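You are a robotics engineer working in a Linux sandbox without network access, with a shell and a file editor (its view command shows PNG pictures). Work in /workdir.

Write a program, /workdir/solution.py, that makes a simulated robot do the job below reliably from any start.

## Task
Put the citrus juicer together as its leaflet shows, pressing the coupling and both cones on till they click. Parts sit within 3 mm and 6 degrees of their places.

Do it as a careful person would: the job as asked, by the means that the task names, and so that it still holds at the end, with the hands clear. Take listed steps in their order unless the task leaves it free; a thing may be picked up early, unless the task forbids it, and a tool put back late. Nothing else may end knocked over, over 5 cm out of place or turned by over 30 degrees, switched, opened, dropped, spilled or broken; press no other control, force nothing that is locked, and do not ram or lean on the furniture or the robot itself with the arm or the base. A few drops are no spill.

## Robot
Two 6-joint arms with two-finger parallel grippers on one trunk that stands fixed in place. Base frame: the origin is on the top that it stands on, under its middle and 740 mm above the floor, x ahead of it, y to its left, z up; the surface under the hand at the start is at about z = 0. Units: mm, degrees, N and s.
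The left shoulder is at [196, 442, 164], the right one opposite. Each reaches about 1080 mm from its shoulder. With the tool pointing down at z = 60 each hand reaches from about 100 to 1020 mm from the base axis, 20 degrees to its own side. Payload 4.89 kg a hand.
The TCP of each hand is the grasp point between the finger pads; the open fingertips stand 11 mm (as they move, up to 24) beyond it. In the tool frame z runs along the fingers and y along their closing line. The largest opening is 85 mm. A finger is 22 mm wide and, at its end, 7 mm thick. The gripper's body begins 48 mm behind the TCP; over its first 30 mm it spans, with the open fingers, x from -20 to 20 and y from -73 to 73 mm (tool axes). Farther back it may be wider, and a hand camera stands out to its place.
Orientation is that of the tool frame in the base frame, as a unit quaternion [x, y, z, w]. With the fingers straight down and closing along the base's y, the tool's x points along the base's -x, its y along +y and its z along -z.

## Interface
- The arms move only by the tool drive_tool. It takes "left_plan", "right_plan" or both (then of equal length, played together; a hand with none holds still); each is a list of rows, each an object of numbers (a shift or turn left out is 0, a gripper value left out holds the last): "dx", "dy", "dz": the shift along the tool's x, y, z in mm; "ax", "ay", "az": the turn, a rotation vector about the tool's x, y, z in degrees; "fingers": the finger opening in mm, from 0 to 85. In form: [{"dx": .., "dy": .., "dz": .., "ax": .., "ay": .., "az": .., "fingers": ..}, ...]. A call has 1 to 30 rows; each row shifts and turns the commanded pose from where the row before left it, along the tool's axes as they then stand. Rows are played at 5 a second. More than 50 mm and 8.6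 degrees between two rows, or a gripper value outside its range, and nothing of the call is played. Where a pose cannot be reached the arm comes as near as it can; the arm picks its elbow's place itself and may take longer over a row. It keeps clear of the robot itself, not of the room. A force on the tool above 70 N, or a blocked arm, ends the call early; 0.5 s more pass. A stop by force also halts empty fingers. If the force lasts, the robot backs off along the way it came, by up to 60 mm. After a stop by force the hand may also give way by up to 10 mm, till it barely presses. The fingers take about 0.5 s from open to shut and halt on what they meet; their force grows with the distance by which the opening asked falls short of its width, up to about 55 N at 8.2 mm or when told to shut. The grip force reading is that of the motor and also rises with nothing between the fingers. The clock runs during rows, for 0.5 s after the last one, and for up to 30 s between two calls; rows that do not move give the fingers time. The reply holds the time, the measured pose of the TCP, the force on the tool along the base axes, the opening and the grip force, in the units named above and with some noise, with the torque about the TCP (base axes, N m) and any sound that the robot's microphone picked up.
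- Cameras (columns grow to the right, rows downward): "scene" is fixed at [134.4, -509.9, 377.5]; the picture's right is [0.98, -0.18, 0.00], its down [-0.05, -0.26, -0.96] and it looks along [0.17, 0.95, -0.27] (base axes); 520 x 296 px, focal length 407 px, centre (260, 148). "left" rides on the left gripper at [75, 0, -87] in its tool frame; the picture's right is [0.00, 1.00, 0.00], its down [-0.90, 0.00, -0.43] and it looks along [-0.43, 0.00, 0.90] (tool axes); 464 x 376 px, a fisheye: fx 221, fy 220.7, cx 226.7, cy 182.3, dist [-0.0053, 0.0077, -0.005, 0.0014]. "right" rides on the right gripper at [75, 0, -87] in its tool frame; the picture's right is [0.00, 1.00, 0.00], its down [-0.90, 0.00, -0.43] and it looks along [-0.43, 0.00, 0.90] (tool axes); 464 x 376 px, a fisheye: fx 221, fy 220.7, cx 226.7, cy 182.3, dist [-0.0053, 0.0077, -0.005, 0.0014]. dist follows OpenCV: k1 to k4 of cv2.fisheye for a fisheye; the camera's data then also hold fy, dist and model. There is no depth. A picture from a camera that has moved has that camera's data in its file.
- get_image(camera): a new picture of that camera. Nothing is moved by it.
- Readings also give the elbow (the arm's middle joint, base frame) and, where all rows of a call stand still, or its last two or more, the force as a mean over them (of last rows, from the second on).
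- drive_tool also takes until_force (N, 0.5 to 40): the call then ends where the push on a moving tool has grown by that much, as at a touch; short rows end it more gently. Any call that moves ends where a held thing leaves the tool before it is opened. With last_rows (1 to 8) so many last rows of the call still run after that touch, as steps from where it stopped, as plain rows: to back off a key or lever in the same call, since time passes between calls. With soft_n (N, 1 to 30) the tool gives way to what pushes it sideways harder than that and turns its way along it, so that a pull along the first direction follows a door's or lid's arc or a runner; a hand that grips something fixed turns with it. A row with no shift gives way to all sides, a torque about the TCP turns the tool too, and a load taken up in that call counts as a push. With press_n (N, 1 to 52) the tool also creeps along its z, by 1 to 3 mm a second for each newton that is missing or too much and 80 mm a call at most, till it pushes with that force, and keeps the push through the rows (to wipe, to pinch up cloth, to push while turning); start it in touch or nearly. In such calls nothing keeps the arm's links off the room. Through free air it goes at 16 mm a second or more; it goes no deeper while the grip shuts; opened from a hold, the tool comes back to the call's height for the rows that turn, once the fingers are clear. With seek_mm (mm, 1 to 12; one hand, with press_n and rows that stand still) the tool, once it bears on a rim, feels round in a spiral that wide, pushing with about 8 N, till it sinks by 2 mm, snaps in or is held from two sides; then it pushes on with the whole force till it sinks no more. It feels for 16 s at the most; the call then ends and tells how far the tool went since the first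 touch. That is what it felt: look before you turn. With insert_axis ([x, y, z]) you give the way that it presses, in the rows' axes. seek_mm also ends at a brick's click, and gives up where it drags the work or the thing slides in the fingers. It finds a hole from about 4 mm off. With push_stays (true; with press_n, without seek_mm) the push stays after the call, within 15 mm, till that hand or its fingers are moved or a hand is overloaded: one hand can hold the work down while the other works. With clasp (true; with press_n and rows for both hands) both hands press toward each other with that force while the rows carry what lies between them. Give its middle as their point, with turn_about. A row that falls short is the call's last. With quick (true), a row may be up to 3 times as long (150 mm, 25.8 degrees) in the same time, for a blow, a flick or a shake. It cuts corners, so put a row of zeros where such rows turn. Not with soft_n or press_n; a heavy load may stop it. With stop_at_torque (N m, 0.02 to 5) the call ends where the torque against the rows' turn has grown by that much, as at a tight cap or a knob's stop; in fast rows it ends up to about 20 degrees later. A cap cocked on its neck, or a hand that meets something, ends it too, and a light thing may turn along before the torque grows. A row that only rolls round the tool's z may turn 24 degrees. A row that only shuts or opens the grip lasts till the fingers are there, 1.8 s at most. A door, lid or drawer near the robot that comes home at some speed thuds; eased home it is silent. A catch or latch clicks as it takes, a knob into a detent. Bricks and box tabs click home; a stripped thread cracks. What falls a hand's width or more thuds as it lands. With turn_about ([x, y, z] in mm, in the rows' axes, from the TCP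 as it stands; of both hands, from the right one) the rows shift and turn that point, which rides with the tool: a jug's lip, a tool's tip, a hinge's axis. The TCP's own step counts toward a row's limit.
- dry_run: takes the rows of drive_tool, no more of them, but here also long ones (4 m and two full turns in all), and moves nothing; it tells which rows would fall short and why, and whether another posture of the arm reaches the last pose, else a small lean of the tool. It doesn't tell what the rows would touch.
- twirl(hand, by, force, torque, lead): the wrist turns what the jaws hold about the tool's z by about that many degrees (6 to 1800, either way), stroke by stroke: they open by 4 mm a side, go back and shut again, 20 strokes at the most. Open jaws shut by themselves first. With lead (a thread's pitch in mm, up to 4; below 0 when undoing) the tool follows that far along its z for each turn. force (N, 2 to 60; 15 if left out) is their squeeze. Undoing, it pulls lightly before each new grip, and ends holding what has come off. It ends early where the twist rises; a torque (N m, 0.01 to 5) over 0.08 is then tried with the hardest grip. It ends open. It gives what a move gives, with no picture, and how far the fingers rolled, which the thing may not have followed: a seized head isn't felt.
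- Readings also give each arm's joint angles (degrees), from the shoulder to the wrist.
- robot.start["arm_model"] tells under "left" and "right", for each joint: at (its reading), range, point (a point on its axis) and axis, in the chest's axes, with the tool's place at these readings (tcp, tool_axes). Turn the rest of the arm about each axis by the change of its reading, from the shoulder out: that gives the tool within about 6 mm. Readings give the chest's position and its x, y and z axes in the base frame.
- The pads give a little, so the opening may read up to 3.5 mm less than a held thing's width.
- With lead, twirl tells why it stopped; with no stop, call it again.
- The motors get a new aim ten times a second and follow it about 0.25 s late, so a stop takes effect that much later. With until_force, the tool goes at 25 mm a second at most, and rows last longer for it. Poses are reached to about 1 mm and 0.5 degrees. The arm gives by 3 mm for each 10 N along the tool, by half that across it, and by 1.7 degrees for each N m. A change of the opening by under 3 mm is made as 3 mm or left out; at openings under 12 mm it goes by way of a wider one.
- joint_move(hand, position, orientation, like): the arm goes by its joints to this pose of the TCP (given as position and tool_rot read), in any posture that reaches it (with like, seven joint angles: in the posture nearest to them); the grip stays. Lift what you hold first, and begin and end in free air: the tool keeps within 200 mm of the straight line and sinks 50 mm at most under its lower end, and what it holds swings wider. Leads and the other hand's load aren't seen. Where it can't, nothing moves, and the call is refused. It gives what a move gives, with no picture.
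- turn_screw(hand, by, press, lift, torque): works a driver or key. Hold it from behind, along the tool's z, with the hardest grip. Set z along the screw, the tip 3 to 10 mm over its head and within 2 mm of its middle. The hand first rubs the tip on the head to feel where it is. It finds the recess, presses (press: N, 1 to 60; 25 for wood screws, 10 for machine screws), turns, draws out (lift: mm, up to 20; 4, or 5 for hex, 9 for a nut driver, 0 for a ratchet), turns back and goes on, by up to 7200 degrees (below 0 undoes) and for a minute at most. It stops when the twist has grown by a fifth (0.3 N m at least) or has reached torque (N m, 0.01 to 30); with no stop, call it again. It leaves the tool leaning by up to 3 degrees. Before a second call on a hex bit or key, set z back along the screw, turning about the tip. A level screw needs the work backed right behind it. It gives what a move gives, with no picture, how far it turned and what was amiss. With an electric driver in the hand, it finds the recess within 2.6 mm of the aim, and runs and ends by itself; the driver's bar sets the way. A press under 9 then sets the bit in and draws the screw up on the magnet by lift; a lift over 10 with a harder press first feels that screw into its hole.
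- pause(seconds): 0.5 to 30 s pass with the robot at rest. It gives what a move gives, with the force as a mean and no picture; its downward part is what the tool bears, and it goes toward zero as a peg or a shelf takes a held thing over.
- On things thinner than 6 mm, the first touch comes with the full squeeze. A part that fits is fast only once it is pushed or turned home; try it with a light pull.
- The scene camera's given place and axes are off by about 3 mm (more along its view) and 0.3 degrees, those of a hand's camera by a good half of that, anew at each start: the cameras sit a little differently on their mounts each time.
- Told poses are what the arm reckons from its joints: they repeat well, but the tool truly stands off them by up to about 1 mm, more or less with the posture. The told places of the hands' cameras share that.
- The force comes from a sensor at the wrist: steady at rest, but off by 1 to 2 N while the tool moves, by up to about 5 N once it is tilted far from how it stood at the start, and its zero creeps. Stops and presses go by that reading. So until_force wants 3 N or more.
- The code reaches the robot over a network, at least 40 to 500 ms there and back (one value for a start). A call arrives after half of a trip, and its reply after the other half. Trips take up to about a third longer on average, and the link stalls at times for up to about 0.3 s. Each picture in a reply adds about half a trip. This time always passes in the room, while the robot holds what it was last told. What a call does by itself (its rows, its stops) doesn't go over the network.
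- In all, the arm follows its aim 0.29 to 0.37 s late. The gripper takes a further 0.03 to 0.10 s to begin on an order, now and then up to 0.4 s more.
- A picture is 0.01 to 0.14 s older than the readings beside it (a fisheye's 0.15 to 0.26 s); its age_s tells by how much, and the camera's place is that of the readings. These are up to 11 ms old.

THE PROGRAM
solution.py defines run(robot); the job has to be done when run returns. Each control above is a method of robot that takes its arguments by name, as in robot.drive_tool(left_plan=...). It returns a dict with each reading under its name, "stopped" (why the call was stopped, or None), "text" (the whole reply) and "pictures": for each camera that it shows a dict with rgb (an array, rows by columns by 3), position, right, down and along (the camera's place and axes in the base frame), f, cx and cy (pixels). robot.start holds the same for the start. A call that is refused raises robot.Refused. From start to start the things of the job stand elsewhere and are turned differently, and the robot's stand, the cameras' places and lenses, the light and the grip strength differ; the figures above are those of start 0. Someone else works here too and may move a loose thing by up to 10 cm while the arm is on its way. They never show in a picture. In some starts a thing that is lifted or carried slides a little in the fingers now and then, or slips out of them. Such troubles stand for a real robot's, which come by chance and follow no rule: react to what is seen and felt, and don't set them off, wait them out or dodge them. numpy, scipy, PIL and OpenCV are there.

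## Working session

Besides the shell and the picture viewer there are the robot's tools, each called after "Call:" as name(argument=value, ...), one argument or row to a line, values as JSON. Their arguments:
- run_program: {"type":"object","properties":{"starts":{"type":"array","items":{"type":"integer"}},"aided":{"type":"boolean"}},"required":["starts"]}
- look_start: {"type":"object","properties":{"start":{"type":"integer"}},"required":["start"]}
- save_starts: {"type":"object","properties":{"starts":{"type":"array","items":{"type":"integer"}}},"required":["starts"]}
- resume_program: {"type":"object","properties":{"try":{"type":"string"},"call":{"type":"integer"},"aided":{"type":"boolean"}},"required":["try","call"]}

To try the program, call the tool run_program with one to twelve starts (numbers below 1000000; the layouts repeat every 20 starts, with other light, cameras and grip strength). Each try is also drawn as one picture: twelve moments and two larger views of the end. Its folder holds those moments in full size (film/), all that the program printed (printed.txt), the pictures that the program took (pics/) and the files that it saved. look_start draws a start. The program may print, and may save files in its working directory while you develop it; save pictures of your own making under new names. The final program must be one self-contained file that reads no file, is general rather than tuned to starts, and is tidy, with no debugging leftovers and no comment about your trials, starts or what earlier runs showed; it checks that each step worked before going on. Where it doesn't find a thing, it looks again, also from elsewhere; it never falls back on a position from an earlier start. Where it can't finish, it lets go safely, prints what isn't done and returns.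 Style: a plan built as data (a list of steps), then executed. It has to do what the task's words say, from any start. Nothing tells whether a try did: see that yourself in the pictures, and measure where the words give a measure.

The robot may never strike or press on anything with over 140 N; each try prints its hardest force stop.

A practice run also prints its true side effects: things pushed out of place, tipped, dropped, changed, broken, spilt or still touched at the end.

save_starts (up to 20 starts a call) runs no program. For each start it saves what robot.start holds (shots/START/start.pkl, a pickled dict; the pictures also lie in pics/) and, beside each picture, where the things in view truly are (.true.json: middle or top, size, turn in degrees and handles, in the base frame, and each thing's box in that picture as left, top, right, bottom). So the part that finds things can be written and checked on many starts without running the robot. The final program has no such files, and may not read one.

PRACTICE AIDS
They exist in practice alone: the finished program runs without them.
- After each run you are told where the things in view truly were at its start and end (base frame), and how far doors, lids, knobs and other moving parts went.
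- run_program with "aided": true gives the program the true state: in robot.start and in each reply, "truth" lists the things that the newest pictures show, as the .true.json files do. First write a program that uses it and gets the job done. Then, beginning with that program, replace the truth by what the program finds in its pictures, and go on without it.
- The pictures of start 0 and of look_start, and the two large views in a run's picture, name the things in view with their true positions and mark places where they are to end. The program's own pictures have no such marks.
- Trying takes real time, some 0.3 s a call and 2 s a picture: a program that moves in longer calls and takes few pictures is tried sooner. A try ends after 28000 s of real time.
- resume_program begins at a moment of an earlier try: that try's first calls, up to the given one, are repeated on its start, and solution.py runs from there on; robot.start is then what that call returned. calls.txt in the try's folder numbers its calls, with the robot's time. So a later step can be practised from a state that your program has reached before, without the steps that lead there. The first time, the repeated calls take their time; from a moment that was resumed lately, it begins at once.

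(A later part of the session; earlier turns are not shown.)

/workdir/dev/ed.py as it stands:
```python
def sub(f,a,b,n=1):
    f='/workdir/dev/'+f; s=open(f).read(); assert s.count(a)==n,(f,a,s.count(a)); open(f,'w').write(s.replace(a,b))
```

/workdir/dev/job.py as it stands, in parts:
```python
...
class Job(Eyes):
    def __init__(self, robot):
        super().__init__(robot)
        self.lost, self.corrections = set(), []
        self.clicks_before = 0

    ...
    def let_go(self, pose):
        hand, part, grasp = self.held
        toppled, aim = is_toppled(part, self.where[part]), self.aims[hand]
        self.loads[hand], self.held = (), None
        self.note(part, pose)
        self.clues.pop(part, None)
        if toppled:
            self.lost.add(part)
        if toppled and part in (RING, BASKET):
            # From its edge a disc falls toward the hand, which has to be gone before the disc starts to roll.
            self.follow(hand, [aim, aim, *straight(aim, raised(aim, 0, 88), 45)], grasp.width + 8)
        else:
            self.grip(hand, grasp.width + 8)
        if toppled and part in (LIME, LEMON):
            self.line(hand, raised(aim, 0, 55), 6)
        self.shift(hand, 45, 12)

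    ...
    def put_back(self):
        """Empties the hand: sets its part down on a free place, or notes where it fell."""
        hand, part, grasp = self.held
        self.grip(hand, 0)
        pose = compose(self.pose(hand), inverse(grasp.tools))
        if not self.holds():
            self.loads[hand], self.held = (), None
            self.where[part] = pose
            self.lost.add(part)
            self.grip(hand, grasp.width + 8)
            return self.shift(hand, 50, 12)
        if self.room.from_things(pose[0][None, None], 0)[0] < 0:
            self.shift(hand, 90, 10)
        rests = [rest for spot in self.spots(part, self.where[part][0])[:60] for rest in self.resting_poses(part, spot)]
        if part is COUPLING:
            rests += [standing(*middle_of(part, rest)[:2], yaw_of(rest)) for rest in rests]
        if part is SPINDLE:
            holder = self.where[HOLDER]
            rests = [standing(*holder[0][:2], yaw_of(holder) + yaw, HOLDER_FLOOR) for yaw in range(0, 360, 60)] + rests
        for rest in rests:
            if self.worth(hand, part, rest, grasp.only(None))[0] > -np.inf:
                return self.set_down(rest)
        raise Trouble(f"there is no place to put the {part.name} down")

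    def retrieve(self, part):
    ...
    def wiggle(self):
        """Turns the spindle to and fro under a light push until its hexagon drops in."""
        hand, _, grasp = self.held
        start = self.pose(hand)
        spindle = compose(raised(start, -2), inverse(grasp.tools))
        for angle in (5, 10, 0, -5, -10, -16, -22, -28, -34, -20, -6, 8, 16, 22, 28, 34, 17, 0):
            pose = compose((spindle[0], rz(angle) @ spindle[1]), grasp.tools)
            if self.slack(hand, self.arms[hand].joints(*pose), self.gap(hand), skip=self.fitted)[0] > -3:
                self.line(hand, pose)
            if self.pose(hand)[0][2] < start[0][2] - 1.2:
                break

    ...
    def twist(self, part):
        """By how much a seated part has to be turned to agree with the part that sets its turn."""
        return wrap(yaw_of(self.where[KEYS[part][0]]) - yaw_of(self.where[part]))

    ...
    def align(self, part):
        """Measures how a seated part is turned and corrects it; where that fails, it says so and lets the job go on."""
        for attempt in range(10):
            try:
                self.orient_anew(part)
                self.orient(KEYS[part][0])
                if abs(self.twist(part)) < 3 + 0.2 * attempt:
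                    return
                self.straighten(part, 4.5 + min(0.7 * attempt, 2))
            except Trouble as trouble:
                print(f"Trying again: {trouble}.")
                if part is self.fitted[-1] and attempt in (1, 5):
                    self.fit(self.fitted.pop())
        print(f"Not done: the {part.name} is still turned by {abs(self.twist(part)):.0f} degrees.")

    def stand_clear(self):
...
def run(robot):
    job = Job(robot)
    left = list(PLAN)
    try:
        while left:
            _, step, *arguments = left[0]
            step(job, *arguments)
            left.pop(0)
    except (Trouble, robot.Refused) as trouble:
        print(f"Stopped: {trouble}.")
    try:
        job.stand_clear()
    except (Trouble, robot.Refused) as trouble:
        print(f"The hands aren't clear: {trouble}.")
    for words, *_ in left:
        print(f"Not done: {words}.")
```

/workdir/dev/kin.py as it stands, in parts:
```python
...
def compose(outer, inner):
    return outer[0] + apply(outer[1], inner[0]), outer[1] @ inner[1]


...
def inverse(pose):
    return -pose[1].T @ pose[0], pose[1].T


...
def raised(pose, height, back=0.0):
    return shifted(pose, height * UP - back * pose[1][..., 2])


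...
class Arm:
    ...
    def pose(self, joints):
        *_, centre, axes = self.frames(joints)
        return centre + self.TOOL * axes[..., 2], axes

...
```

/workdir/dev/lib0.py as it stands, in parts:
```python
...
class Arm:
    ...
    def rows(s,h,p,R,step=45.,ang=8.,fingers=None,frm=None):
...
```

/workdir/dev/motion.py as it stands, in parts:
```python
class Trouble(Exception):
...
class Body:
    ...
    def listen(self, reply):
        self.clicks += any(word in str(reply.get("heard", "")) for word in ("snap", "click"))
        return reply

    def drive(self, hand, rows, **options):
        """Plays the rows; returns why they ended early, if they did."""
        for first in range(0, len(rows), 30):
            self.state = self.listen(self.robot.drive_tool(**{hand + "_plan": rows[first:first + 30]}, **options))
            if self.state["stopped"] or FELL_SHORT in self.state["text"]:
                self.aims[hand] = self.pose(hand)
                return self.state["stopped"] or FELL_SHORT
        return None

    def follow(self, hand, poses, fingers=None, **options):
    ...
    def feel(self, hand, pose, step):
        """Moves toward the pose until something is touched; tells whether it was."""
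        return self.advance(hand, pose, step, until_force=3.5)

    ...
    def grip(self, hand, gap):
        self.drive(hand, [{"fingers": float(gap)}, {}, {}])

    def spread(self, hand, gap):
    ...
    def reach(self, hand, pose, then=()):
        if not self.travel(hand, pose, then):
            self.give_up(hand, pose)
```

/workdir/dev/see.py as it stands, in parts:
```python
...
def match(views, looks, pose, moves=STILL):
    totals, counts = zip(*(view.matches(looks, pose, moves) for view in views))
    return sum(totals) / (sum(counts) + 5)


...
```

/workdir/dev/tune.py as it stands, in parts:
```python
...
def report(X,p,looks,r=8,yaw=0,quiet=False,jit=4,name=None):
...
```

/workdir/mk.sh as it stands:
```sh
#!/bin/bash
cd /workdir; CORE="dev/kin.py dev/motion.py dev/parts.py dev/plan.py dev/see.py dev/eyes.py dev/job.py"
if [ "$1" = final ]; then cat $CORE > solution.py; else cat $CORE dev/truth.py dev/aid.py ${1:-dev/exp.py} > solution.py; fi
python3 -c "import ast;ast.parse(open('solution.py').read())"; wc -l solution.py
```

View /workdir/runs/046_start362/film/08_329s.png

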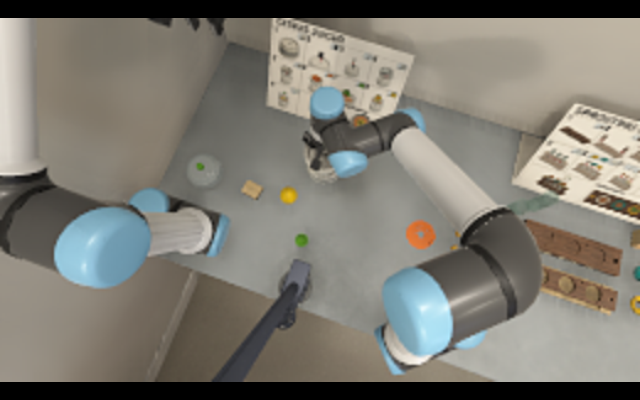

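```bash
cd /workdir && grep -B6 -A3 "passed its limit" runs/021_start29/log.txt | cut -c1-200; grep -B3 -A3 "passed its limit" runs/028_start16/log.txt | cut -c1-200 | head -20
```

```text
189 l                      push       z=121.2 F=[1.3, -1.3, 14.6] gap=12.8 
190 l drive spindle      in -0.4      z=121.2 F=[0.4, -0.2, 1.4] gap=12.8 inhand [-0.1 -0.1 -0.4] yaw -0 tilt 0
194 l drive spindle      left         z=166.0 F=[-0.3, -0.2, 0.7] gap=21.6 
   placed drive spindle [ 0. -1.  0.] yaw 0 0
204 l juice pitcher      at pick      z=44.3 F=[0.1, -0.6, 1.1] gap=44.3 
206 l juice pitcher      closed       z=44.4 F=[-0.5, -1.0, 0.7] gap=30.0 
   stopped stopped in row 4 (left hand): the force on the tool passed its limit at 70 N (the readings are from after the stop); the commanded pose is now the mea
210 l juice pitcher      lifted       z=147.6 F=[0.2, -0.1, 0.4] gap=27.3 inhand [ -0.6   0.6 103.3] yaw 5 tilt 0 SLID
   placed motor base [0. 0. 0.] yaw 0 0
215 l juice pitcher      over seat    z=195.6 F=[0.1, 0.4, 0.1] gap=27.3 inhand [256.7 226.5 153.2] yaw 144 tilt 0 SLID
 399   put_back drive spindle
 401    grip l 0 -> 12.8 [281.4 716.2 157. ] [ 0.3 -1.1  0.1]
 401    set_down drive spindle
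 410     STOPPED stopped in row 4 (left hand): the force on the tool passed its limit at 138 N (the readings are from after the stop); the commanded pose is now the measured one
Trying again: the left arm was stopped on its way.
 412   put_back drive spindle
 413    grip l 0 -> 12.8 [276.2 540.3 106.4] [-1.  -3.8  1. ]
 413    set_down drive spindle
 416     STOPPED stopped in row 4 (left hand): the force on the tool passed its limit at 70 N (the readings are from after the stop); the commanded pose is now the measured one
Trying again: the left arm was stopped on its way.
 417   put_back drive spindle
 419    grip l 0 -> 12.8 [276.6 539.3 106.9] [-2.  -3.   1.3]
 419    set_down drive spindle
 421     STOPPED stopped in row 4 (left hand): the force on the tool passed its limit at 70 N (the readings are from after the stop); the commanded pose is now the measured one
Trying again: the left arm was stopped on its way.
 423   put_back drive spindle
 424    grip l 0 -> 12.8 [277.  538.8 106.9] [-1.9 -3.2  1.6]
 424    set_down drive spindle
 427     STOPPED stopped in row 4 (left hand): the force on the tool passed its limit at 87 N (the readings are from after the stop); the commanded pose is now the measured one
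Trying again: the left arm was stopped on its way.
```

```bash
cd /workdir && cat dev/kin.py; python3 -m pyflakes --version; python3 -m pycodestyle --version
```

```text
import copy
import functools
import itertools
import math
from dataclasses import dataclass
from typing import NamedTuple

import cv2
import numpy as np
from scipy import ndimage
from scipy.sparse.csgraph import shortest_path
from scipy.spatial.transform import Rotation

UP = np.array([0.0, 0.0, 1.0])
DOWN = np.diag([-1.0, 1.0, -1.0])
HANDS = ("left", "right")


def turn(vector):
    return Rotation.from_rotvec(vector, degrees=True).as_matrix()


def turn_of(matrix):
    return Rotation.from_matrix(matrix).as_rotvec(degrees=True)


def rz(angle):
    return turn([0.0, 0.0, angle])


def ry(angle):
    return turn([0.0, angle, 0.0])


def unit(vector):
    return vector / np.maximum(np.linalg.norm(vector, axis=-1, keepdims=True), 1e-9)


def wrap(angle, period=360.0):
    return (angle + period / 2) % period - period / 2


def apply(axes, vector):
    return (axes @ np.asarray(vector, float)[..., None])[..., 0]


def compose(outer, inner):
    return outer[0] + apply(outer[1], inner[0]), outer[1] @ inner[1]


def placed(pose, points):
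    return pose[0][..., None, :] + points @ np.swapaxes(pose[1], -1, -2)


def inverse(pose):
    return -pose[1].T @ pose[0], pose[1].T


def stacked(poses):
    return np.array([pose[0] for pose in poses]), np.array([pose[1] for pose in poses])


def pick_out(poses, index):
    return poses[0][index], poses[1][index]


def shifted(pose, vector):
    return pose[0] + vector, pose[1]


def raised(pose, height, back=0.0):
    return shifted(pose, height * UP - back * pose[1][..., 2])


def heading_of(vector):
    return math.degrees(math.atan2(vector[1], vector[0]))


def circle(radius, height, count=72):
    angle = np.linspace(0, 2 * np.pi, count, endpoint=False)
    return np.stack([radius * np.cos(angle), radius * np.sin(angle), np.full(count, float(height))], axis=-1)


def box(*sides):
    return np.stack(np.meshgrid(*sides, indexing="ij"), axis=-1).reshape(-1, len(sides)).astype(float)


def lathe(*profile):
    return np.vstack([circle(radius, height, 48) for radius, height in profile])


def tip_reach(gap):
    return float(np.interp(gap, [0, 20, 40, 60, 85], [24.0, 24.0, 22.7, 18.9, 11.0]))


def hand_balls(gap):
    tip, half = tip_reach(gap), gap / 2
    balls = [(0, 0, -135, 42), (0, 0, -105, 40), (82, 0, -98, 26), (52, 0, -112, 16)]
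    for s in (-1, 1):
        balls += [(0, s * 18, -74, 27), (0, s * (46 + 0.12 * gap), -68, 19), (0, s * (33 + 0.25 * gap), tip - 68, 17),
                  (0, s * (half + 14), tip - 48, 16), (0, s * (half + 5), tip - 28, 12),
                  (6, s * (half + 3.5), tip - 7, 6), (-6, s * (half + 3.5), tip - 7, 6)]
    return np.array(balls, float)


class Arm:
    LATERAL, SHOULDER_OUT, ELBOW_OUT, UPPER, FORE, WRIST, TOOL = 134.0, 138.0, 7.0, 425.0, 392.0, 100.0, 242.0

    def __init__(self, hand, start):
        model = start["arm_model"][hand]
        self.side = 1.0 if hand == "left" else -1.0
        self.root = np.array(start["chest position"]) + model["point"][0]
        low, high = np.delete(np.array(model["range"]), 2, axis=0).T
        self.low = np.maximum(low + 4, [-999, -999, 14, -999, 28, -999])
        self.high = np.minimum(high - 3, [999, 999, 999, 999, 152, 999])

    def frames(self, joints):
        q = np.radians(np.atleast_2d(joints))[:, :, None]
        heading = -self.side * q[:, 0]
        ahead = np.hstack([np.cos(heading), np.sin(heading), 0 * heading])
        inward = self.side * np.cross(ahead, UP)
        elbow = self.root + self.UPPER * (np.sin(q[:, 1]) * ahead + np.cos(q[:, 1]) * UP)
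        fore = q[:, 1] + q[:, 2]
        wrist = elbow + self.FORE * (np.sin(fore) * ahead + np.cos(fore) * UP)
        pitch = fore - q[:, 3]
        out = np.cos(pitch) * ahead - np.sin(pitch) * UP
        z = -(np.cos(pitch) * UP + np.sin(pitch) * ahead) * np.sin(q[:, 4]) + inward * np.cos(q[:, 4])
        x = -out * np.cos(q[:, 5]) + self.side * np.cross(z, out) * np.sin(q[:, 5])
        centre = wrist + self.LATERAL * inward + self.WRIST * out
        return inward, elbow, wrist, out, centre, np.stack([x, np.cross(z, x), z], axis=-1)

    def pose(self, joints):
        *_, centre, axes = self.frames(joints)
        return centre + self.TOOL * axes[..., 2], axes

    def joints(self, position, axes):
        axes = np.reshape(axes, (-1, 3, 3))
        z = axes[..., 2]
        centre = np.reshape(position, (-1, 3)) - self.TOOL * z - self.root
        with np.errstate(invalid="ignore"):
            heading = np.arctan2(centre[:, 1], centre[:, 0]) + self.side * np.arcsin(self.LATERAL / np.hypot(*centre[:, :2].T))
            ahead = np.stack([np.cos(heading), np.sin(heading), 0 * heading], axis=-1)
            inward = self.side * np.cross(ahead, UP)
            out = unit(self.side * np.cross(inward, z))
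            wrist = centre - self.WRIST * out
            far, high = (wrist * ahead).sum(-1), wrist[:, 2]
            bend = np.arccos((far ** 2 + high ** 2 - self.UPPER ** 2 - self.FORE ** 2) / (2 * self.UPPER * self.FORE))
            lift = np.arctan2(far, high) - np.arctan2(self.FORE * np.sin(bend), self.UPPER + self.FORE * np.cos(bend))
            pitch = np.arctan2(-out[:, 2], (out * ahead).sum(-1))
            x = axes[..., 0]
            roll = np.arctan2(self.side * (x * np.cross(z, out)).sum(-1), -(x * out).sum(-1))
            q = np.degrees(np.stack([-self.side * heading, lift, bend, lift + bend - pitch,
                                     np.arccos((z * inward).sum(-1)), roll], axis=-1))
        return q

    def links(self, joints):
        inward, elbow, wrist, out, centre, axes = self.frames(joints)
        root = self.root + 0 * inward
        z = axes[..., 2]
        return [(root - 140 * UP, root + 20 * UP, 62, 4),
                (root + 60 * inward, root + 158 * inward - 0.05 * (elbow - root), 60, 3),
                (root + 138 * inward + 0.15 * (elbow - root), root + 138 * inward + 0.9 * (elbow - root), 52, 7),
                (elbow + 20 * inward, elbow + 147 * inward, 58, 4),
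                (elbow + 7 * inward + 0.15 * (wrist - elbow), wrist + 7 * inward, 41, 9),
                (wrist - 13 * inward, wrist + 127 * inward, 42, 5),
                (centre - 110 * out, centre + 10 * out, 42, 4),
                (centre - 20 * z, centre + 80 * z, 42, 4)]

    def balls(self, joints, gap, load=()):
        groups = []
        for a, b, radius, count in self.links(joints):
            points = a[:, None] + np.linspace(0, 1, count)[:, None] * (b - a)[:, None]
            groups.append((points, np.full(count, float(radius))))
        position, axes = self.pose(joints)
        for local in (hand_balls(gap), np.reshape(load, (-1, 4))):
            groups.append((position[:, None] + local[:, :3] @ axes.transpose(0, 2, 1), local[:, 3]))
        return groups


def between(first, second):
    (p, r), (q, s) = first, second
    square = (p ** 2).sum(-1)[:, :, None] + (q ** 2).sum(-1)[:, None, :] - 2 * p @ q.transpose(0, 2, 1)
    return (np.sqrt(np.maximum(square, 0)) - r[:, None] - s).min(axis=(1, 2))


def slimmed(groups):
    """The arm's balls with its load made smaller: the robot keeps a wide berth of itself, but not of what it holds."""
    return [*groups[:-1], (groups[-1][0], groups[-1][1] - 28)]


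def joined(groups):
    return np.concatenate([g[0] for g in groups], axis=1), np.concatenate([g[1] for g in groups])
python3.13: No module named pyflakes
python3.13: No module named pycodestyle
```

```bash
cd /workdir && python3 - <<'E'
import glob,re,collections
c=collections.Counter(); n=0
for f in sorted(glob.glob('runs/03[4-9]_*/log.txt')+glob.glob('runs/04[06]_*/log.txt')):
    L=open(f).read()
    if 'fit dust cover' not in L: continue
    n+=1; cur=None; k=collections.Counter()
    for l in L.split('\n'):
        m=re.match(r' *\d+  fit (.*)',l)
        if m: cur=m.group(1)
        m=re.match(r' *\d+ +(straighten|tap_about|press_home|wiggle) (.*)',l)
        if m: k[(cur,m.group(1),m.group(2))]+=1
    for key,v in k.items(): c[key]+=1; c[key+('calls',)]+=v
print(n)
for key in sorted(k for k in c if len(k)==3): print(key,c[key],c[key+('calls',)])
E
```

```text
33
('drive coupling', 'tap_about', '') 3 3
('dust cover', 'tap_about', '') 2 2
('juice pitcher', 'straighten', 'juice pitcher') 2 12
('juice pitcher', 'tap_about', '') 17 18
('lemon cone', 'press_home', 'lemon cone') 24 24
('lemon cone', 'straighten', 'juice pitcher') 2 11
('lemon cone', 'straighten', 'pulp control ring') 1 6
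('lime cone', 'press_home', 'lime cone') 24 24
('pulp basket', 'straighten', 'juice pitcher') 3 12
('pulp basket', 'tap_about', '') 18 18
('pulp control ring', 'tap_about', '') 3 3
```

```bash
cd /workdir && for f in runs/03[4-9]_*/log.txt runs/04[06]_*/log.txt; do n=$(grep -c " straighten " $f); [ $n -gt 0 ] && echo $f $n $(grep -c "Not done" $f) $(tail -2 $f | head -1 | cut -c1-60); done; python3 - <<'E'
import ast,re,collections
src=''.join(open(f'/workdir/dev/{n}.py').read() for n in 'kin motion parts plan see eyes job'.split())
t=ast.parse(src); words=collections.Counter(re.findall(r'[A-Za-z_]\w*',src))
for n in ast.walk(t):
    if isinstance(n,(ast.FunctionDef,ast.ClassDef)) and words[n.name]<2 and n.name!='run': print('unused',n.name)
    if isinstance(n,ast.Name) and isinstance(n.ctx,ast.Store) and words[n.id]<2: print('unused var',n.id)
    if isinstance(n,ast.FunctionDef):
        used={x.id for x in ast.walk(n) if isinstance(x,ast.Name) and isinstance(x.ctx,ast.Load)}
        for a in n.args.args:
            if a.arg not in used and a.arg not in('self','_'): print('unused arg',n.name,a.arg)
        for x in ast.walk(n):
            if isinstance(x,ast.Name) and isinstance(x.ctx,ast.Store) and x.id not in used and x.id!='_': print('unused local',n.name,x.id)
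L=src.split('\n'); print(len(L),[sum(len(l)>k for l in L) for k in (120,130,140)])
E
```

```text
runs/038_start306/log.txt 1 0 DONE
runs/038_start307/log.txt 6 0 DONE
runs/038_start309/log.txt 1 0 DONE
runs/038_start310/log.txt 2 0 TROUBLE all tries have failed
runs/038_start311/log.txt 30 3 DONE
runs/040_start359/log.txt 1 0 TROUBLE all tries have failed
runs/046_start362/log.txt 1 0 DONE
runs/046_start363/log.txt 2 0 DONE
unused local set_down part
unused var SHOULDER_OUT
unused var ELBOW_OUT
1943 [63, 22, 1]
```

```bash
cd /workdir && python3 - <<'E'
exec(open('/workdir/dev/ed.py').read())
sub('kin.py','''    LATERAL, SHOULDER_OUT, ELBOW_OUT, UPPER, FORE, WRIST, TOOL = 134.0, 138.0, 7.0, 425.0, 392.0, 100.0, 242.0
''','''    """The kinematics and the shape of one arm, for many postures at once."""

    LATERAL, UPPER, FORE, WRIST, TOOL = 134.0, 425.0, 392.0, 100.0, 242.0
''')
sub('motion.py','''        self.drive(hand, [{"fingers": float(gap)}, {}, {}])
''','''        for _ in range(2):
            if not self.drive(hand, [{"fingers": float(gap)}, {}, {}]):
                break
''')
sub('motion.py','''            self.state = self.listen(self.robot.drive_tool(**{hand + "_plan": rows[first:first + 30]}, **options))
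''','''            try:
                self.state = self.listen(self.robot.drive_tool(**{hand + "_plan": rows[first:first + 30]}, **options))
            except self.robot.Refused as refusal:
                self.aims[hand] = self.pose(hand)
                raise Trouble(f"a move was refused ({refusal})") from refusal
''')
sub('job.py','''        hand, part, grasp = self.held
        tool = compose(rest, grasp.tools)
        self.reach(hand, raised(tool, 110), [tool])''','''        hand, _, grasp = self.held
        tool = compose(rest, grasp.tools)
        self.reach(hand, raised(tool, 110), [tool])''')
sub('job.py','''        raise Trouble(f"there is no place to put the {part.name} down")
''','''        self.feel(hand, raised(self.pose(hand), -self.pose(hand)[0][2]), 4)
        self.let_go(compose(self.pose(hand), inverse(grasp.tools)))
        self.lost.add(part)
''')
sub('job.py','''        """Empties the hand: sets its part down on a free place, or notes where it fell."""''','''        """Empties the hand: sets its part down on a free place or else on what is below it, or notes where it fell."""''')
sub('job.py','''        self.lost, self.corrections = set(), []
''','''        self.lost, self.corrections, self.askew = set(), [], set()
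''')
sub('job.py','''        """Measures how a seated part is turned and corrects it; where that fails, it says so and lets the job go on."""
''','''        """Measures how a seated part is turned and corrects it; a turn that remains is noted for the report."""
        self.askew.add(part)
''')
sub('job.py','''                if abs(self.twist(part)) < 3 + 0.2 * attempt:
                    return
''','''                if abs(self.twist(part)) < 3 + 0.2 * attempt:
                    return self.askew.remove(part)
''')
sub('job.py','''        print(f"Not done: the {part.name} is still turned by {abs(self.twist(part)):.0f} degrees.")
''','')
sub('job.py','''    for words, *_ in left:
        print(f"Not done: {words}.")
''','''    for part in job.askew:
        print(f"Not done: the {part.name} is still turned by {abs(job.twist(part)):.0f} degrees.")
    for words, *_ in left:
        print(f"Not done: {words}.")
    if not left and not job.askew:
        print("The juicer is put together.")
''')
E
python3 dev/lg.py 46 363 215 420 | cut -c1-150 | grep -v "track\|look" | head -50
```

```text
===== 363
s0.5 | 
230 PITCHER: | l stage [380. 630. 0.] L24 | set_down pitcher | l L24 | s30.7 | tap_about | s1.0 | align pitcher | orient_anew pitcher at [216.4 355.6 
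   323 Trying again: no hand reaches the pitcher. | orient_anew pitcher at [216.6 355.4 92. ] yaw 174 ERR [1.3 1.2 0. ] yaw -1 | straighten pitcher | 
   328 Trying again: no hand reaches the pitcher. | 
328 PITCHER: | r L0 | s29.9 | tap_about | s-0.2 | orient_anew pitcher at [216.5 355. 92. ] yaw 177 ERR [2.1 0.4 0. ] yaw -1 | 
413 BASKET: | r L0
```

```bash
cd /workdir && ./mk.sh final && grep -n "truth\|open(" solution.py | head
```

```text
1956 solution.py
```

Call:
run_program(
  starts=[1009,1010,1011,1012,1013,1014,1015,1016,1017,1018,1019,1020],
)

```text
start 1009: the program ran to its end; ended at 604 s after 467 calls; force stops 0; side effects: none; picture: runs/047_start1009/film.png
truly, at the start (base frame, mm): juicer motor base middle [355.0, 537.0, 37.0], turned 37.0 degrees; drive spindle middle [304.0, 688.0, 31.0], turned -105.0 degrees; juice pitcher middle [124.0, 799.0, 30.0], turned 176.0 degrees; pulp basket middle [418.0, 356.0, 13.0], turned -91.0 degrees; pulp control ring middle [410.0, 214.0, 12.0], turned 8.0 degrees; dust cover middle [416.0, 923.0, 32.0], turned -156.0 degrees; drive coupling middle [216.0, 364.0, 11.0], turned -118.0 degrees; lime cone middle [227.0, 443.0, 17.0], turned -28.0 degrees; lemon cone middle [207.0, 618.0, 23.0], turned -160.0 degrees; glass vase middle [361.0, -55.0, 50.0], turned -90.0 degrees; glass vase middle [441.0, -55.0, 50.0], turned -90.0 degrees; stand post middle [276.0, 3.0, 51.0], turned -90.0 degrees; stand post middle [276.0, -53.0, 51.0], turned -90.0 degrees; brass thumb nut middle [326.0, 75.0, 8.0], turned -90.0 degrees; glass vase middle [494.0, -130.0, 50.0], turned -90.0 degrees; post holder middle [276.0, -25.0, 10.0], turned -90.0 degrees
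truly, at the end (base frame, mm): juicer motor base middle [355.0, 537.0, 37.0], turned 37.0 degrees; juice pitcher middle [363.0, 542.0, 92.0], turned 40.0 degrees; pulp basket middle [356.0, 535.0, 119.0], turned -86.0 degrees; pulp control ring middle [355.0, 535.0, 121.0], turned 38.0 degrees; dust cover middle [357.0, 535.0, 157.0], turned -156.0 degrees; lemon cone middle [356.0, 536.0, 142.0], turned -160.0 degrees; spindle holder middle [304.0, 688.0, 9.0], turned -105.0 degrees; citrus juicer leaflet middle [638.0, 543.0, 133.0], turned -90.0 degrees
Trying again: the pulp control ring sits askew.
The juicer is put together.

start 1010: the program ran to its end; ended at 1924 s after 1241 calls; force stops 0; side effects: none; picture: runs/047_start1010/film.png
truly, at the start (base frame, mm): juicer motor base middle [395.0, 120.0, 37.0], turned 77.0 degrees; drive spindle middle [242.0, 199.0, 31.0], turned -91.0 degrees; juice pitcher middle [432.0, 272.0, 30.0], turned -1.0 degrees; pulp basket middle [435.0, -71.0, 13.0], turned 89.0 degrees; pulp control ring middle [451.0, -234.0, 12.0], turned 105.0 degrees; dust cover middle [461.0, 427.0, 32.0], turned 179.0 degrees; drive coupling middle [238.0, -104.0, 11.0], turned 171.0 degrees; lime cone middle [506.0, 80.0, 17.0], turned 95.0 degrees; lemon cone middle [275.0, 49.0, 23.0], turned 97.0 degrees; citrus juicer leaflet middle [640.0, 100.0, 133.0], turned -90.0 degrees
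truly, at the end (base frame, mm): juicer motor base middle [395.0, 120.0, 37.0], turned 77.0 degrees; dust cover middle [461.0, 427.0, 32.0], turned 179.0 degrees; lime cone middle [318.0, -208.0, 17.0], turned 95.0 degrees; lemon cone middle [275.0, 49.0, 23.0], turned 97.0 degrees; spindle holder middle [242.0, 199.0, 9.0], turned -91.0 degrees; brass thumb nut middle [271.0, -425.0, 8.0], turned -90.0 degrees; brass thumb nut middle [326.0, -425.0, 8.0], turned -90.0 degrees; stand post middle [276.0, -497.0, 51.0], turned -90.0 degrees; post holder middle [276.0, -525.0, 10.0], turned -90.0 degrees; stand post middle [276.0, -553.0, 51.0], turned -90.0 degrees; glass vase middle [361.0, -555.0, 50.0], turned -90.0 degrees; glass vase middle [441.0, -555.0, 50.0], turned -90.0 degrees
Trying again: the right arm didn't get through.
Trying again: the right arm didn't get through.
Trying again: the pulp control ring isn't in its seat.
Trying again: the pulp control ring isn't to be seen.
Trying again: the pulp control ring isn't to be seen.
Trying again: the pulp control ring isn't to be seen.
Trying again: the pulp control ring isn't to be seen.
Trying again: the pulp control ring isn't to be seen.
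Trying again: the pulp control ring isn't to be seen.
Trying again: the pulp control ring isn't to be seen.
Trying again: the pulp control ring isn't to be seen.
Trying again: the pulp control ring isn't to be seen.
Trying again: the pulp control ring isn't to be seen.
Trying again: the pulp control ring isn't to be seen.
Trying again: the pulp control ring isn't to be seen.
Trying again: the pulp control ring isn't to be seen.
Trying again: the pulp control ring isn't to be seen.
Stopped: all tries have failed.
Not done: lay the pulp control ring into the basket.
Not done: turn the ring's tab toward the handle.
Not done: press the lime cone onto the spindle.
Not done: press the lemon cone onto the lime cone.
Not done: check the handle once more.
Not done: check the tab once more.
Not done: put the dust cover on.

start 1011: the program ran to its end; ended at 981 s after 589 calls; force stops 0; side effects: none; picture: runs/047_start1011/film.png
truly, at the start (base frame, mm): juicer motor base middle [206.0, 319.0, 37.0], turned 163.0 degrees; drive spindle middle [177.0, 478.0, 31.0], turned -72.0 degrees; juice pitcher middle [378.0, 569.0, 30.0], turned -2.0 degrees; pulp basket middle [388.0, 187.0, 13.0], turned 103.0 degrees; pulp control ring middle [99.0, 160.0, 12.0], turned 177.0 degrees; dust cover middle [172.0, 703.0, 32.0], turned -117.0 degrees; drive coupling middle [264.0, 198.0, 11.0], turned 158.0 degrees; lime cone middle [437.0, 402.0, 17.0], turned -149.0 degrees; lemon cone middle [345.0, 443.0, 23.0], turned -62.0 degrees; brass thumb nut middle [276.0, -125.0, 8.0], turned -90.0 degrees; brass thumb nut middle [221.0, -125.0, 8.0], turned -90.0 degrees; stand post middle [226.0, -197.0, 51.0], turned -90.0 degrees; glass vase middle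 [391.0, -255.0, 50.0], turned -90.0 degrees; glass vase middle [311.0, -255.0, 50.0], turned -90.0 degrees; stand post middle [226.0, -253.0, 51.0], turned -90.0 degrees; post holder middle [226.0, -225.0, 10.0], turned -90.0 degrees
truly, at the end (base frame, mm): juicer motor base middle [206.0, 319.0, 37.0], turned 163.0 degrees; drive spindle middle [206.0, 320.0, 103.0], turned -50.0 degrees; juice pitcher middle [197.0, 322.0, 92.0], turned 166.0 degrees; pulp basket middle [206.0, 320.0, 119.0], turned 119.0 degrees; pulp control ring middle [206.0, 320.0, 121.0], turned 165.0 degrees; dust cover middle [206.0, 319.0, 157.0], turned -113.0 degrees; lime cone middle [206.0, 320.0, 133.0], turned -150.0 degrees; lemon cone middle [206.0, 320.0, 142.0], turned -108.0 degrees; spindle holder middle [177.0, 478.0, 9.0], turned -72.0 degrees
Trying again: the juice pitcher didn't go in.
Trying again: the right arm didn't get through.
Trying again: the right arm didn't get through.
The juicer is put together.

start 1012: the program ran to its end; ended at 810 s after 521 calls; force stops 0; side effects: none; picture: runs/047_start1012/film.png
truly, at the start (base frame, mm): juicer motor base middle [344.0, 52.0, 37.0], turned -55.0 degrees; drive spindle middle [316.0, 193.0, 31.0], turned -106.0 degrees; juice pitcher middle [456.0, 275.0, 30.0], turned 0.0 degrees; pulp basket middle [561.0, -189.0, 13.0], turned -87.0 degrees; pulp control ring middle [267.0, -250.0, 12.0], turned 81.0 degrees; dust cover middle [264.0, 388.0, 32.0], turned -62.0 degrees; drive coupling middle [280.0, 268.0, 11.0], turned 10.0 degrees; lime cone middle [493.0, 41.0, 17.0], turned 92.0 degrees; lemon cone middle [224.0, 191.0, 23.0], turned -112.0 degrees; citrus juicer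 leaflet middle [644.0, 112.0, 133.0], turned -91.0 degrees; spindle holder middle [316.0, 193.0, 9.0], turned -106.0 degrees
truly, at the end (base frame, mm): juicer motor base middle [344.0, 52.0, 37.0], turned -55.0 degrees; drive spindle middle [344.0, 52.0, 103.0], turned -108.0 degrees; juice pitcher middle [349.0, 43.0, 92.0], turned -55.0 degrees; pulp basket middle [344.0, 52.0, 119.0], turned -83.0 degrees; pulp control ring middle [344.0, 51.0, 121.0], turned -56.0 degrees; dust cover middle [264.0, 388.0, 32.0], turned -62.0 degrees; lime cone middle [528.0, 32.0, 15.0], turned -137.0 degrees; lemon cone middle [224.0, 191.0, 23.0], turned -112.0 degrees; citrus juicer leaflet middle [644.0, 113.0, 133.0], turned -91.0 degrees; spindle holder middle [316.0, 193.0, 9.0], turned -106.0 degrees
Trying again: the right arm didn't get through.
Trying again: the juice pitcher sits askew.
Trying again: the right arm didn't get through.
Trying again: the left arm didn't get through.
Trying again: the right arm didn't get through.
Trying again: no hand reaches the lime cone.
Trying again: no hand reaches the lime cone.
Trying again: no hand reaches the lime cone.
Trying again: no hand reaches the lime cone.
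Trying again: no hand reaches the lime cone.
Trying again: no hand reaches the lime cone.
Trying again: no hand reaches the lime cone.
Trying again: no hand reaches the lime cone.
Trying again: no hand reaches the lime cone.
Trying again: no hand reaches the lime cone.
Trying again: no hand reaches the lime cone.
Trying again: no hand reaches the lime cone.
Trying again: no hand reaches the lime cone.
Trying again: no hand reaches the lime cone.
Trying again: no hand reaches the lime cone.
Stopped: all tries have failed.
Not done: press the lime cone onto the spindle.
Not done: press the lemon cone onto the lime cone.
Not done: check the handle once more.
Not done: check the tab once more.
Not done: put the dust cover on.

start 1013: the program ran to its end; ended at 608 s after 424 calls; force stops 0; side effects: none; picture: runs/047_start1013/film.png
truly, at the start (base frame, mm): juicer motor base middle [410.0, 100.0, 37.0], turned 78.0 degrees; drive spindle middle [263.0, 168.0, 31.0], turned -77.0 degrees; juice pitcher middle [409.0, 310.0, 30.0], turned 8.0 degrees; pulp basket middle [452.0, -113.0, 13.0], turned -87.0 degrees; pulp control ring middle [233.0, -225.0, 12.0], turned 55.0 degrees; dust cover middle [580.0, 425.0, 32.0], turned 174.0 degrees; drive coupling middle [298.0, -27.0, 11.0], turned 138.0 degrees; lime cone middle [227.0, -58.0, 17.0], turned 89.0 degrees; lemon cone middle [214.0, 58.0, 23.0], turned 63.0 degrees; citrus juicer leaflet middle [640.0, 100.0, 133.0], turned -90.0 degrees; spindle holder middle [263.0, 168.0, 9.0], turned -77.0 degrees
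truly, at the end (base frame, mm): juicer motor base middle [410.0, 100.0, 37.0], turned 78.0 degrees; juice pitcher middle [412.0, 110.0, 92.0], turned 78.0 degrees; pulp basket middle [411.0, 101.0, 119.0], turned -87.0 degrees; pulp control ring middle [410.0, 101.0, 121.0], turned 78.0 degrees; dust cover middle [410.0, 100.0, 157.0], turned 174.0 degrees; lemon cone middle [410.0, 101.0, 142.0], turned 124.0 degrees; spindle holder middle [263.0, 168.0, 9.0], turned -77.0 degrees; citrus juicer leaflet middle [640.0, 100.0, 133.0], turned -90.0 degrees
Trying again: the lemon cone has moved.
The juicer is put together.

start 1014: the program ran to its end; ended at 587 s after 405 calls; force stops 0; side effects: none; picture: runs/047_start1014/film.png
truly, at the start (base frame, mm): juicer motor base middle [410.0, 485.0, 37.0], turned 53.0 degrees; drive spindle middle [277.0, 487.0, 31.0], turned -91.0 degrees; juice pitcher middle [408.0, 679.0, 30.0], turned 11.0 degrees; pulp basket middle [432.0, 277.0, 13.0], turned -176.0 degrees; pulp control ring middle [245.0, 201.0, 12.0], turned -53.0 degrees; dust cover middle [415.0, 837.0, 32.0], turned 77.0 degrees; drive coupling middle [412.0, 156.0, 11.0], turned -141.0 degrees; lime cone middle [259.0, 311.0, 17.0], turned 21.0 degrees; lemon cone middle [289.0, 827.0, 23.0], turned 133.0 degrees; glass vase middle [441.0, -155.0, 50.0], turned -90.0 degrees; spindle holder middle [277.0, 487.0, 9.0], turned -91.0 degrees; glass vase middle [361.0, -155.0, 50.0], turned -90.0 degrees; brass thumb nut middle [326.0, -25.0, 8.0], turned -90.0 degrees; stand post middle [276.0, -97.0, 51.0], turned -90.0 degrees; glass vase middle [494.0, -230.0, 50.0], turned -90.0 degrees; brass thumb nut middle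 [271.0, -25.0, 8.0], turned -90.0 degrees
truly, at the end (base frame, mm): juicer motor base middle [410.0, 485.0, 37.0], turned 53.0 degrees; juice pitcher middle [417.0, 493.0, 92.0], turned 53.0 degrees; pulp basket middle [411.0, 485.0, 119.0], turned -161.0 degrees; pulp control ring middle [411.0, 486.0, 121.0], turned 53.0 degrees; dust cover middle [410.0, 485.0, 157.0], turned 77.0 degrees; lemon cone middle [410.0, 485.0, 142.0], turned 134.0 degrees; spindle holder middle [277.0, 487.0, 9.0], turned -91.0 degrees; citrus juicer leaflet middle [646.0, 494.0, 133.0], turned -92.0 degrees
The juicer is put together.

start 1015: the program ran to its end; ended at 685 s after 438 calls; force stops 0; side effects: none; picture: runs/047_start1015/film.png
truly, at the start (base frame, mm): juicer motor base middle [354.0, 190.0, 37.0], turned -95.0 degrees; drive spindle middle [310.0, 314.0, 31.0], turned -92.0 degrees; juice pitcher middle [416.0, 432.0, 30.0], turned 96.0 degrees; pulp basket middle [383.0, -45.0, 13.0], turned 175.0 degrees; pulp control ring middle [145.0, 44.0, 12.0], turned 25.0 degrees; dust cover middle [223.0, 527.0, 32.0], turned -22.0 degrees; drive coupling middle [257.0, 187.0, 11.0], turned 63.0 degrees; lime cone middle [485.0, 84.0, 17.0], turned 73.0 degrees; lemon cone middle [480.0, 286.0, 23.0], turned -59.0 degrees; citrus juicer leaflet middle [643.0, 174.0, 133.0], turned -91.0 degrees; spindle holder middle [310.0, 314.0, 9.0], turned -92.0 degrees
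truly, at the end (base frame, mm): juicer motor base middle [354.0, 190.0, 37.0], turned -95.0 degrees; juice pitcher middle [353.0, 180.0, 92.0], turned -96.0 degrees; pulp basket middle [354.0, 189.0, 119.0], turned 175.0 degrees; pulp control ring middle [354.0, 189.0, 121.0], turned -96.0 degrees; dust cover middle [354.0, 188.0, 157.0], turned -22.0 degrees; lemon cone middle [355.0, 189.0, 142.0], turned -44.0 degrees; spindle holder middle [310.0, 314.0, 9.0], turned -92.0 degrees; citrus juicer leaflet middle [643.0, 174.0, 133.0], turned -91.0 degrees
The juicer is put together.

start 1016: the program ran to its end; ended at 724 s after 546 calls; force stops 0; side effects: none; picture: runs/047_start1016/film.png
truly, at the start (base frame, mm): juicer motor base middle [402.0, 395.0, 37.0], turned 64.0 degrees; drive spindle middle [259.0, 546.0, 31.0], turned -83.0 degrees; juice pitcher middle [435.0, 566.0, 30.0], turned -10.0 degrees; pulp basket middle [441.0, 194.0, 13.0], turned -89.0 degrees; pulp control ring middle [272.0, 116.0, 12.0], turned -82.0 degrees; dust cover middle [334.0, 759.0, 32.0], turned -105.0 degrees; drive coupling middle [259.0, 327.0, 11.0], turned -89.0 degrees; lime cone middle [152.0, 289.0, 17.0], turned -48.0 degrees; lemon cone middle [208.0, 414.0, 23.0], turned -17.0 degrees; spindle holder middle [259.0, 546.0, 9.0], turned -83.0 degrees; brass thumb nut middle [326.0, -125.0, 8.0], turned -90.0 degrees; citrus juicer leaflet middle [642.0, 390.0, 133.0], turned -90.0 degrees
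truly, at the end (base frame, mm): juicer motor base middle [402.0, 395.0, 37.0], turned 64.0 degrees; juice pitcher middle [407.0, 405.0, 92.0], turned 64.0 degrees; pulp basket middle [403.0, 397.0, 119.0], turned -88.0 degrees; pulp control ring middle [403.0, 397.0, 121.0], turned 62.0 degrees; dust cover middle [402.0, 396.0, 157.0], turned -105.0 degrees; lemon cone middle [403.0, 397.0, 142.0], turned -77.0 degrees; citrus juicer leaflet middle [642.0, 390.0, 133.0], turned -90.0 degrees; spindle holder middle [259.0, 546.0, 9.0], turned -83.0 degrees
Trying again: the left arm didn't get through.
Trying again: the left arm didn't get through.
Trying again: the left arm didn't get through.
The juicer is put together.

start 1017: the program ran to its end; ended at 826 s after 594 calls; force stops 0; side effects: none; picture: runs/047_start1017/film.png
truly, at the start (base frame, mm): juicer motor base middle [408.0, 391.0, 37.0], turned 45.0 degrees; drive spindle middle [274.0, 549.0, 31.0], turned -87.0 degrees; juice pitcher middle [438.0, 620.0, 30.0], turned 5.0 degrees; pulp basket middle [449.0, 212.0, 13.0], turned -75.0 degrees; pulp control ring middle [265.0, 116.0, 12.0], turned -163.0 degrees; dust cover middle [136.0, 600.0, 32.0], turned 14.0 degrees; drive coupling middle [174.0, 366.0, 11.0], turned -150.0 degrees; lime cone middle [198.0, 243.0, 17.0], turned -19.0 degrees; lemon cone middle [276.0, 366.0, 23.0], turned 88.0 degrees; brass thumb nut middle [326.0, -125.0, 8.0], turned -90.0 degrees; brass thumb nut middle [271.0, -125.0, 8.0], turned -90.0 degrees; spindle holder middle [274.0, 549.0, 9.0], turned -87.0 degrees; stand post middle [276.0, -197.0, 51.0], turned -90.0 degrees; glass vase middle [361.0, -255.0, 50.0], turned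 -90.0 degrees; glass vase middle [441.0, -255.0, 50.0], turned -90.0 degrees; stand post middle [276.0, -253.0, 51.0], turned -90.0 degrees
truly, at the end (base frame, mm): juicer motor base middle [408.0, 391.0, 37.0], turned 45.0 degrees; juice pitcher middle [415.0, 398.0, 92.0], turned 46.0 degrees; pulp basket middle [407.0, 391.0, 119.0], turned -110.0 degrees; pulp control ring middle [408.0, 391.0, 121.0], turned 44.0 degrees; dust cover middle [407.0, 390.0, 157.0], turned 11.0 degrees; lemon cone middle [407.0, 391.0, 142.0], turned 88.0 degrees; citrus juicer leaflet middle [640.0, 400.0, 133.0], turned -90.0 degrees; spindle holder middle [274.0, 549.0, 9.0], turned -87.0 degrees
Trying again: the right arm didn't get through.
Trying again: the fingers didn't get hold of the drive coupling.
Trying again: the left arm didn't get through.
The juicer is put together.

start 1018: the program ran to its end; ended at 658 s after 503 calls; force stops 0; side effects: none; picture: runs/047_start1018/film.png
truly, at the start (base frame, mm): juicer motor base middle [162.0, 151.0, 37.0], turned -25.0 degrees; drive spindle middle [332.0, 275.0, 31.0], turned -115.0 degrees; juice pitcher middle [406.0, 153.0, 30.0], turned -5.0 degrees; pulp basket middle [438.0, -63.0, 13.0], turned -167.0 degrees; pulp control ring middle [284.0, -114.0, 12.0], turned -114.0 degrees; dust cover middle [481.0, 385.0, 32.0], turned 178.0 degrees; drive coupling middle [162.0, 3.0, 11.0], turned -3.0 degrees; lime cone middle [263.0, 10.0, 17.0], turned -82.0 degrees; lemon cone middle [206.0, 299.0, 23.0], turned -174.0 degrees; citrus juicer leaflet middle [635.0, 74.0, 133.0], turned -88.0 degrees; spindle holder middle [332.0, 275.0, 9.0], turned -115.0 degrees
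truly, at the end (base frame, mm): juicer motor base middle [162.0, 151.0, 37.0], turned -25.0 degrees; juice pitcher middle [172.0, 147.0, 92.0], turned -26.0 degrees; pulp basket middle [163.0, 151.0, 119.0], turned -152.0 degrees; pulp control ring middle [163.0, 151.0, 121.0], turned -27.0 degrees; dust cover middle [164.0, 151.0, 157.0], turned 178.0 degrees; drive coupling middle [162.0, 151.0, 77.0], turned 162.0 degrees; lime cone middle [162.0, 152.0, 133.0], turned -81.0 degrees; lemon cone middle [162.0, 152.0, 142.0], turned -138.0 degrees; spindle holder middle [332.0, 275.0, 9.0], turned -115.0 degrees
Trying again: the right arm didn't get through.
Trying again: the right arm didn't get through.
The juicer is put together.

start 1019: the program ran to its end; ended at 600 s after 444 calls; force stops 0; side effects: none; picture: runs/047_start1019/film.png
truly, at the start (base frame, mm): juicer motor base middle [333.0, 503.0, 37.0], turned -85.0 degrees; drive spindle middle [143.0, 577.0, 31.0], turned -72.0 degrees; juice pitcher middle [356.0, 668.0, 30.0], turned -179.0 degrees; pulp basket middle [267.0, 267.0, 13.0], turned -101.0 degrees; pulp control ring middle [255.0, 106.0, 12.0], turned -120.0 degrees; dust cover middle [335.0, 863.0, 32.0], turned 103.0 degrees; drive coupling middle [463.0, 540.0, 11.0], turned 136.0 degrees; lime cone middle [228.0, 447.0, 17.0], turned 80.0 degrees; lemon cone middle [192.0, 721.0, 23.0], turned -6.0 degrees; glass vase middle [391.0, -155.0, 50.0], turned -90.0 degrees; glass vase middle [311.0, -155.0, 50.0], turned -90.0 degrees; brass thumb nut middle [276.0, -25.0, 8.0], turned -90.0 degrees; glass vase middle [444.0, -230.0, 50.0], turned -90.0 degrees; stand post middle [226.0, -97.0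, 51.0], turned -90.0 degrees; brass thumb nut middle [221.0, -25.0, 8.0], turned -90.0 degrees; stand post middle [226.0, -153.0, 51.0], turned -90.0 degrees
truly, at the end (base frame, mm): juicer motor base middle [333.0, 503.0, 37.0], turned -85.0 degrees; juice pitcher middle [334.0, 493.0, 92.0], turned -85.0 degrees; pulp basket middle [334.0, 503.0, 119.0], turned -101.0 degrees; pulp control ring middle [333.0, 503.0, 121.0], turned -84.0 degrees; dust cover middle [333.0, 503.0, 157.0], turned 104.0 degrees; lemon cone middle [333.0, 503.0, 142.0], turned -49.0 degrees; spindle holder middle [143.0, 577.0, 9.0], turned -72.0 degrees; citrus juicer leaflet middle [598.0, 434.0, 133.0], turned -91.0 degrees
The juicer is put together.

start 1020: the program ran to its end; ended at 716 s after 429 calls; force stops 0; side effects: none; picture: runs/047_start1020/film.png
truly, at the start (base frame, mm): juicer motor base middle [350.0, 291.0, 37.0], turned 0.0 degrees; drive spindle middle [209.0, 456.0, 31.0], turned -65.0 degrees; juice pitcher middle [445.0, 516.0, 30.0], turned 0.0 degrees; pulp basket middle [421.0, 120.0, 13.0], turned -41.0 degrees; pulp control ring middle [188.0, 322.0, 12.0], turned 35.0 degrees; dust cover middle [334.0, 731.0, 32.0], turned -39.0 degrees; drive coupling middle [384.0, 396.0, 11.0], turned -76.0 degrees; lime cone middle [289.0, 69.0, 17.0], turned -173.0 degrees; lemon cone middle [286.0, 534.0, 23.0], turned -175.0 degrees; spindle holder middle [209.0, 456.0, 9.0], turned -65.0 degrees; brass thumb nut middle [326.0, -175.0, 8.0], turned -90.0 degrees; brass thumb nut middle [271.0, -175.0, 8.0], turned -90.0 degrees; stand post middle [276.0, -247.0, 51.0], turned -90.0 degrees
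truly, at the end (base frame, mm): juicer motor base middle [350.0, 291.0, 37.0], turned 0.0 degrees; juice pitcher middle [361.0, 291.0, 92.0], turned 4.0 degrees; pulp basket middle [352.0, 291.0, 119.0], turned -40.0 degrees; pulp control ring middle [351.0, 291.0, 121.0], turned 3.0 degrees; dust cover middle [352.0, 291.0, 157.0], turned -39.0 degrees; drive coupling middle [351.0, 291.0, 77.0], turned -150.0 degrees; lemon cone middle [351.0, 291.0, 142.0], turned -176.0 degrees; citrus juicer leaflet middle [643.0, 362.0, 133.0], turned -90.0 degrees; spindle holder middle [209.0, 456.0, 9.0], turned -65.0 degrees
The juicer is put together.
```

```bash
cd /workdir && cp solution.py old/solution_047.py
ls runs/047_start1010/film runs/047_start1010/pics | head -30; ls runs/047_start1010/pics | wc -l
```

```text
runs/047_start1010/film:
00_0s.png
01_51s.png
02_107s.png
03_178s.png
04_276s.png
05_431s.png
06_699s.png
07_868s.png
08_1071s.png
09_1323s.png
10_1629s.png
11_1924s.png

runs/047_start1010/pics:
000_left.json
000_left.png
000_right.json
000_right.png
000_scene.json
000_scene.png
007_right.json
007_right.png
011_right.json
011_right.png
018_left.json
018_left.png
023_left.json
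023_left.png
028_left.json
490
```

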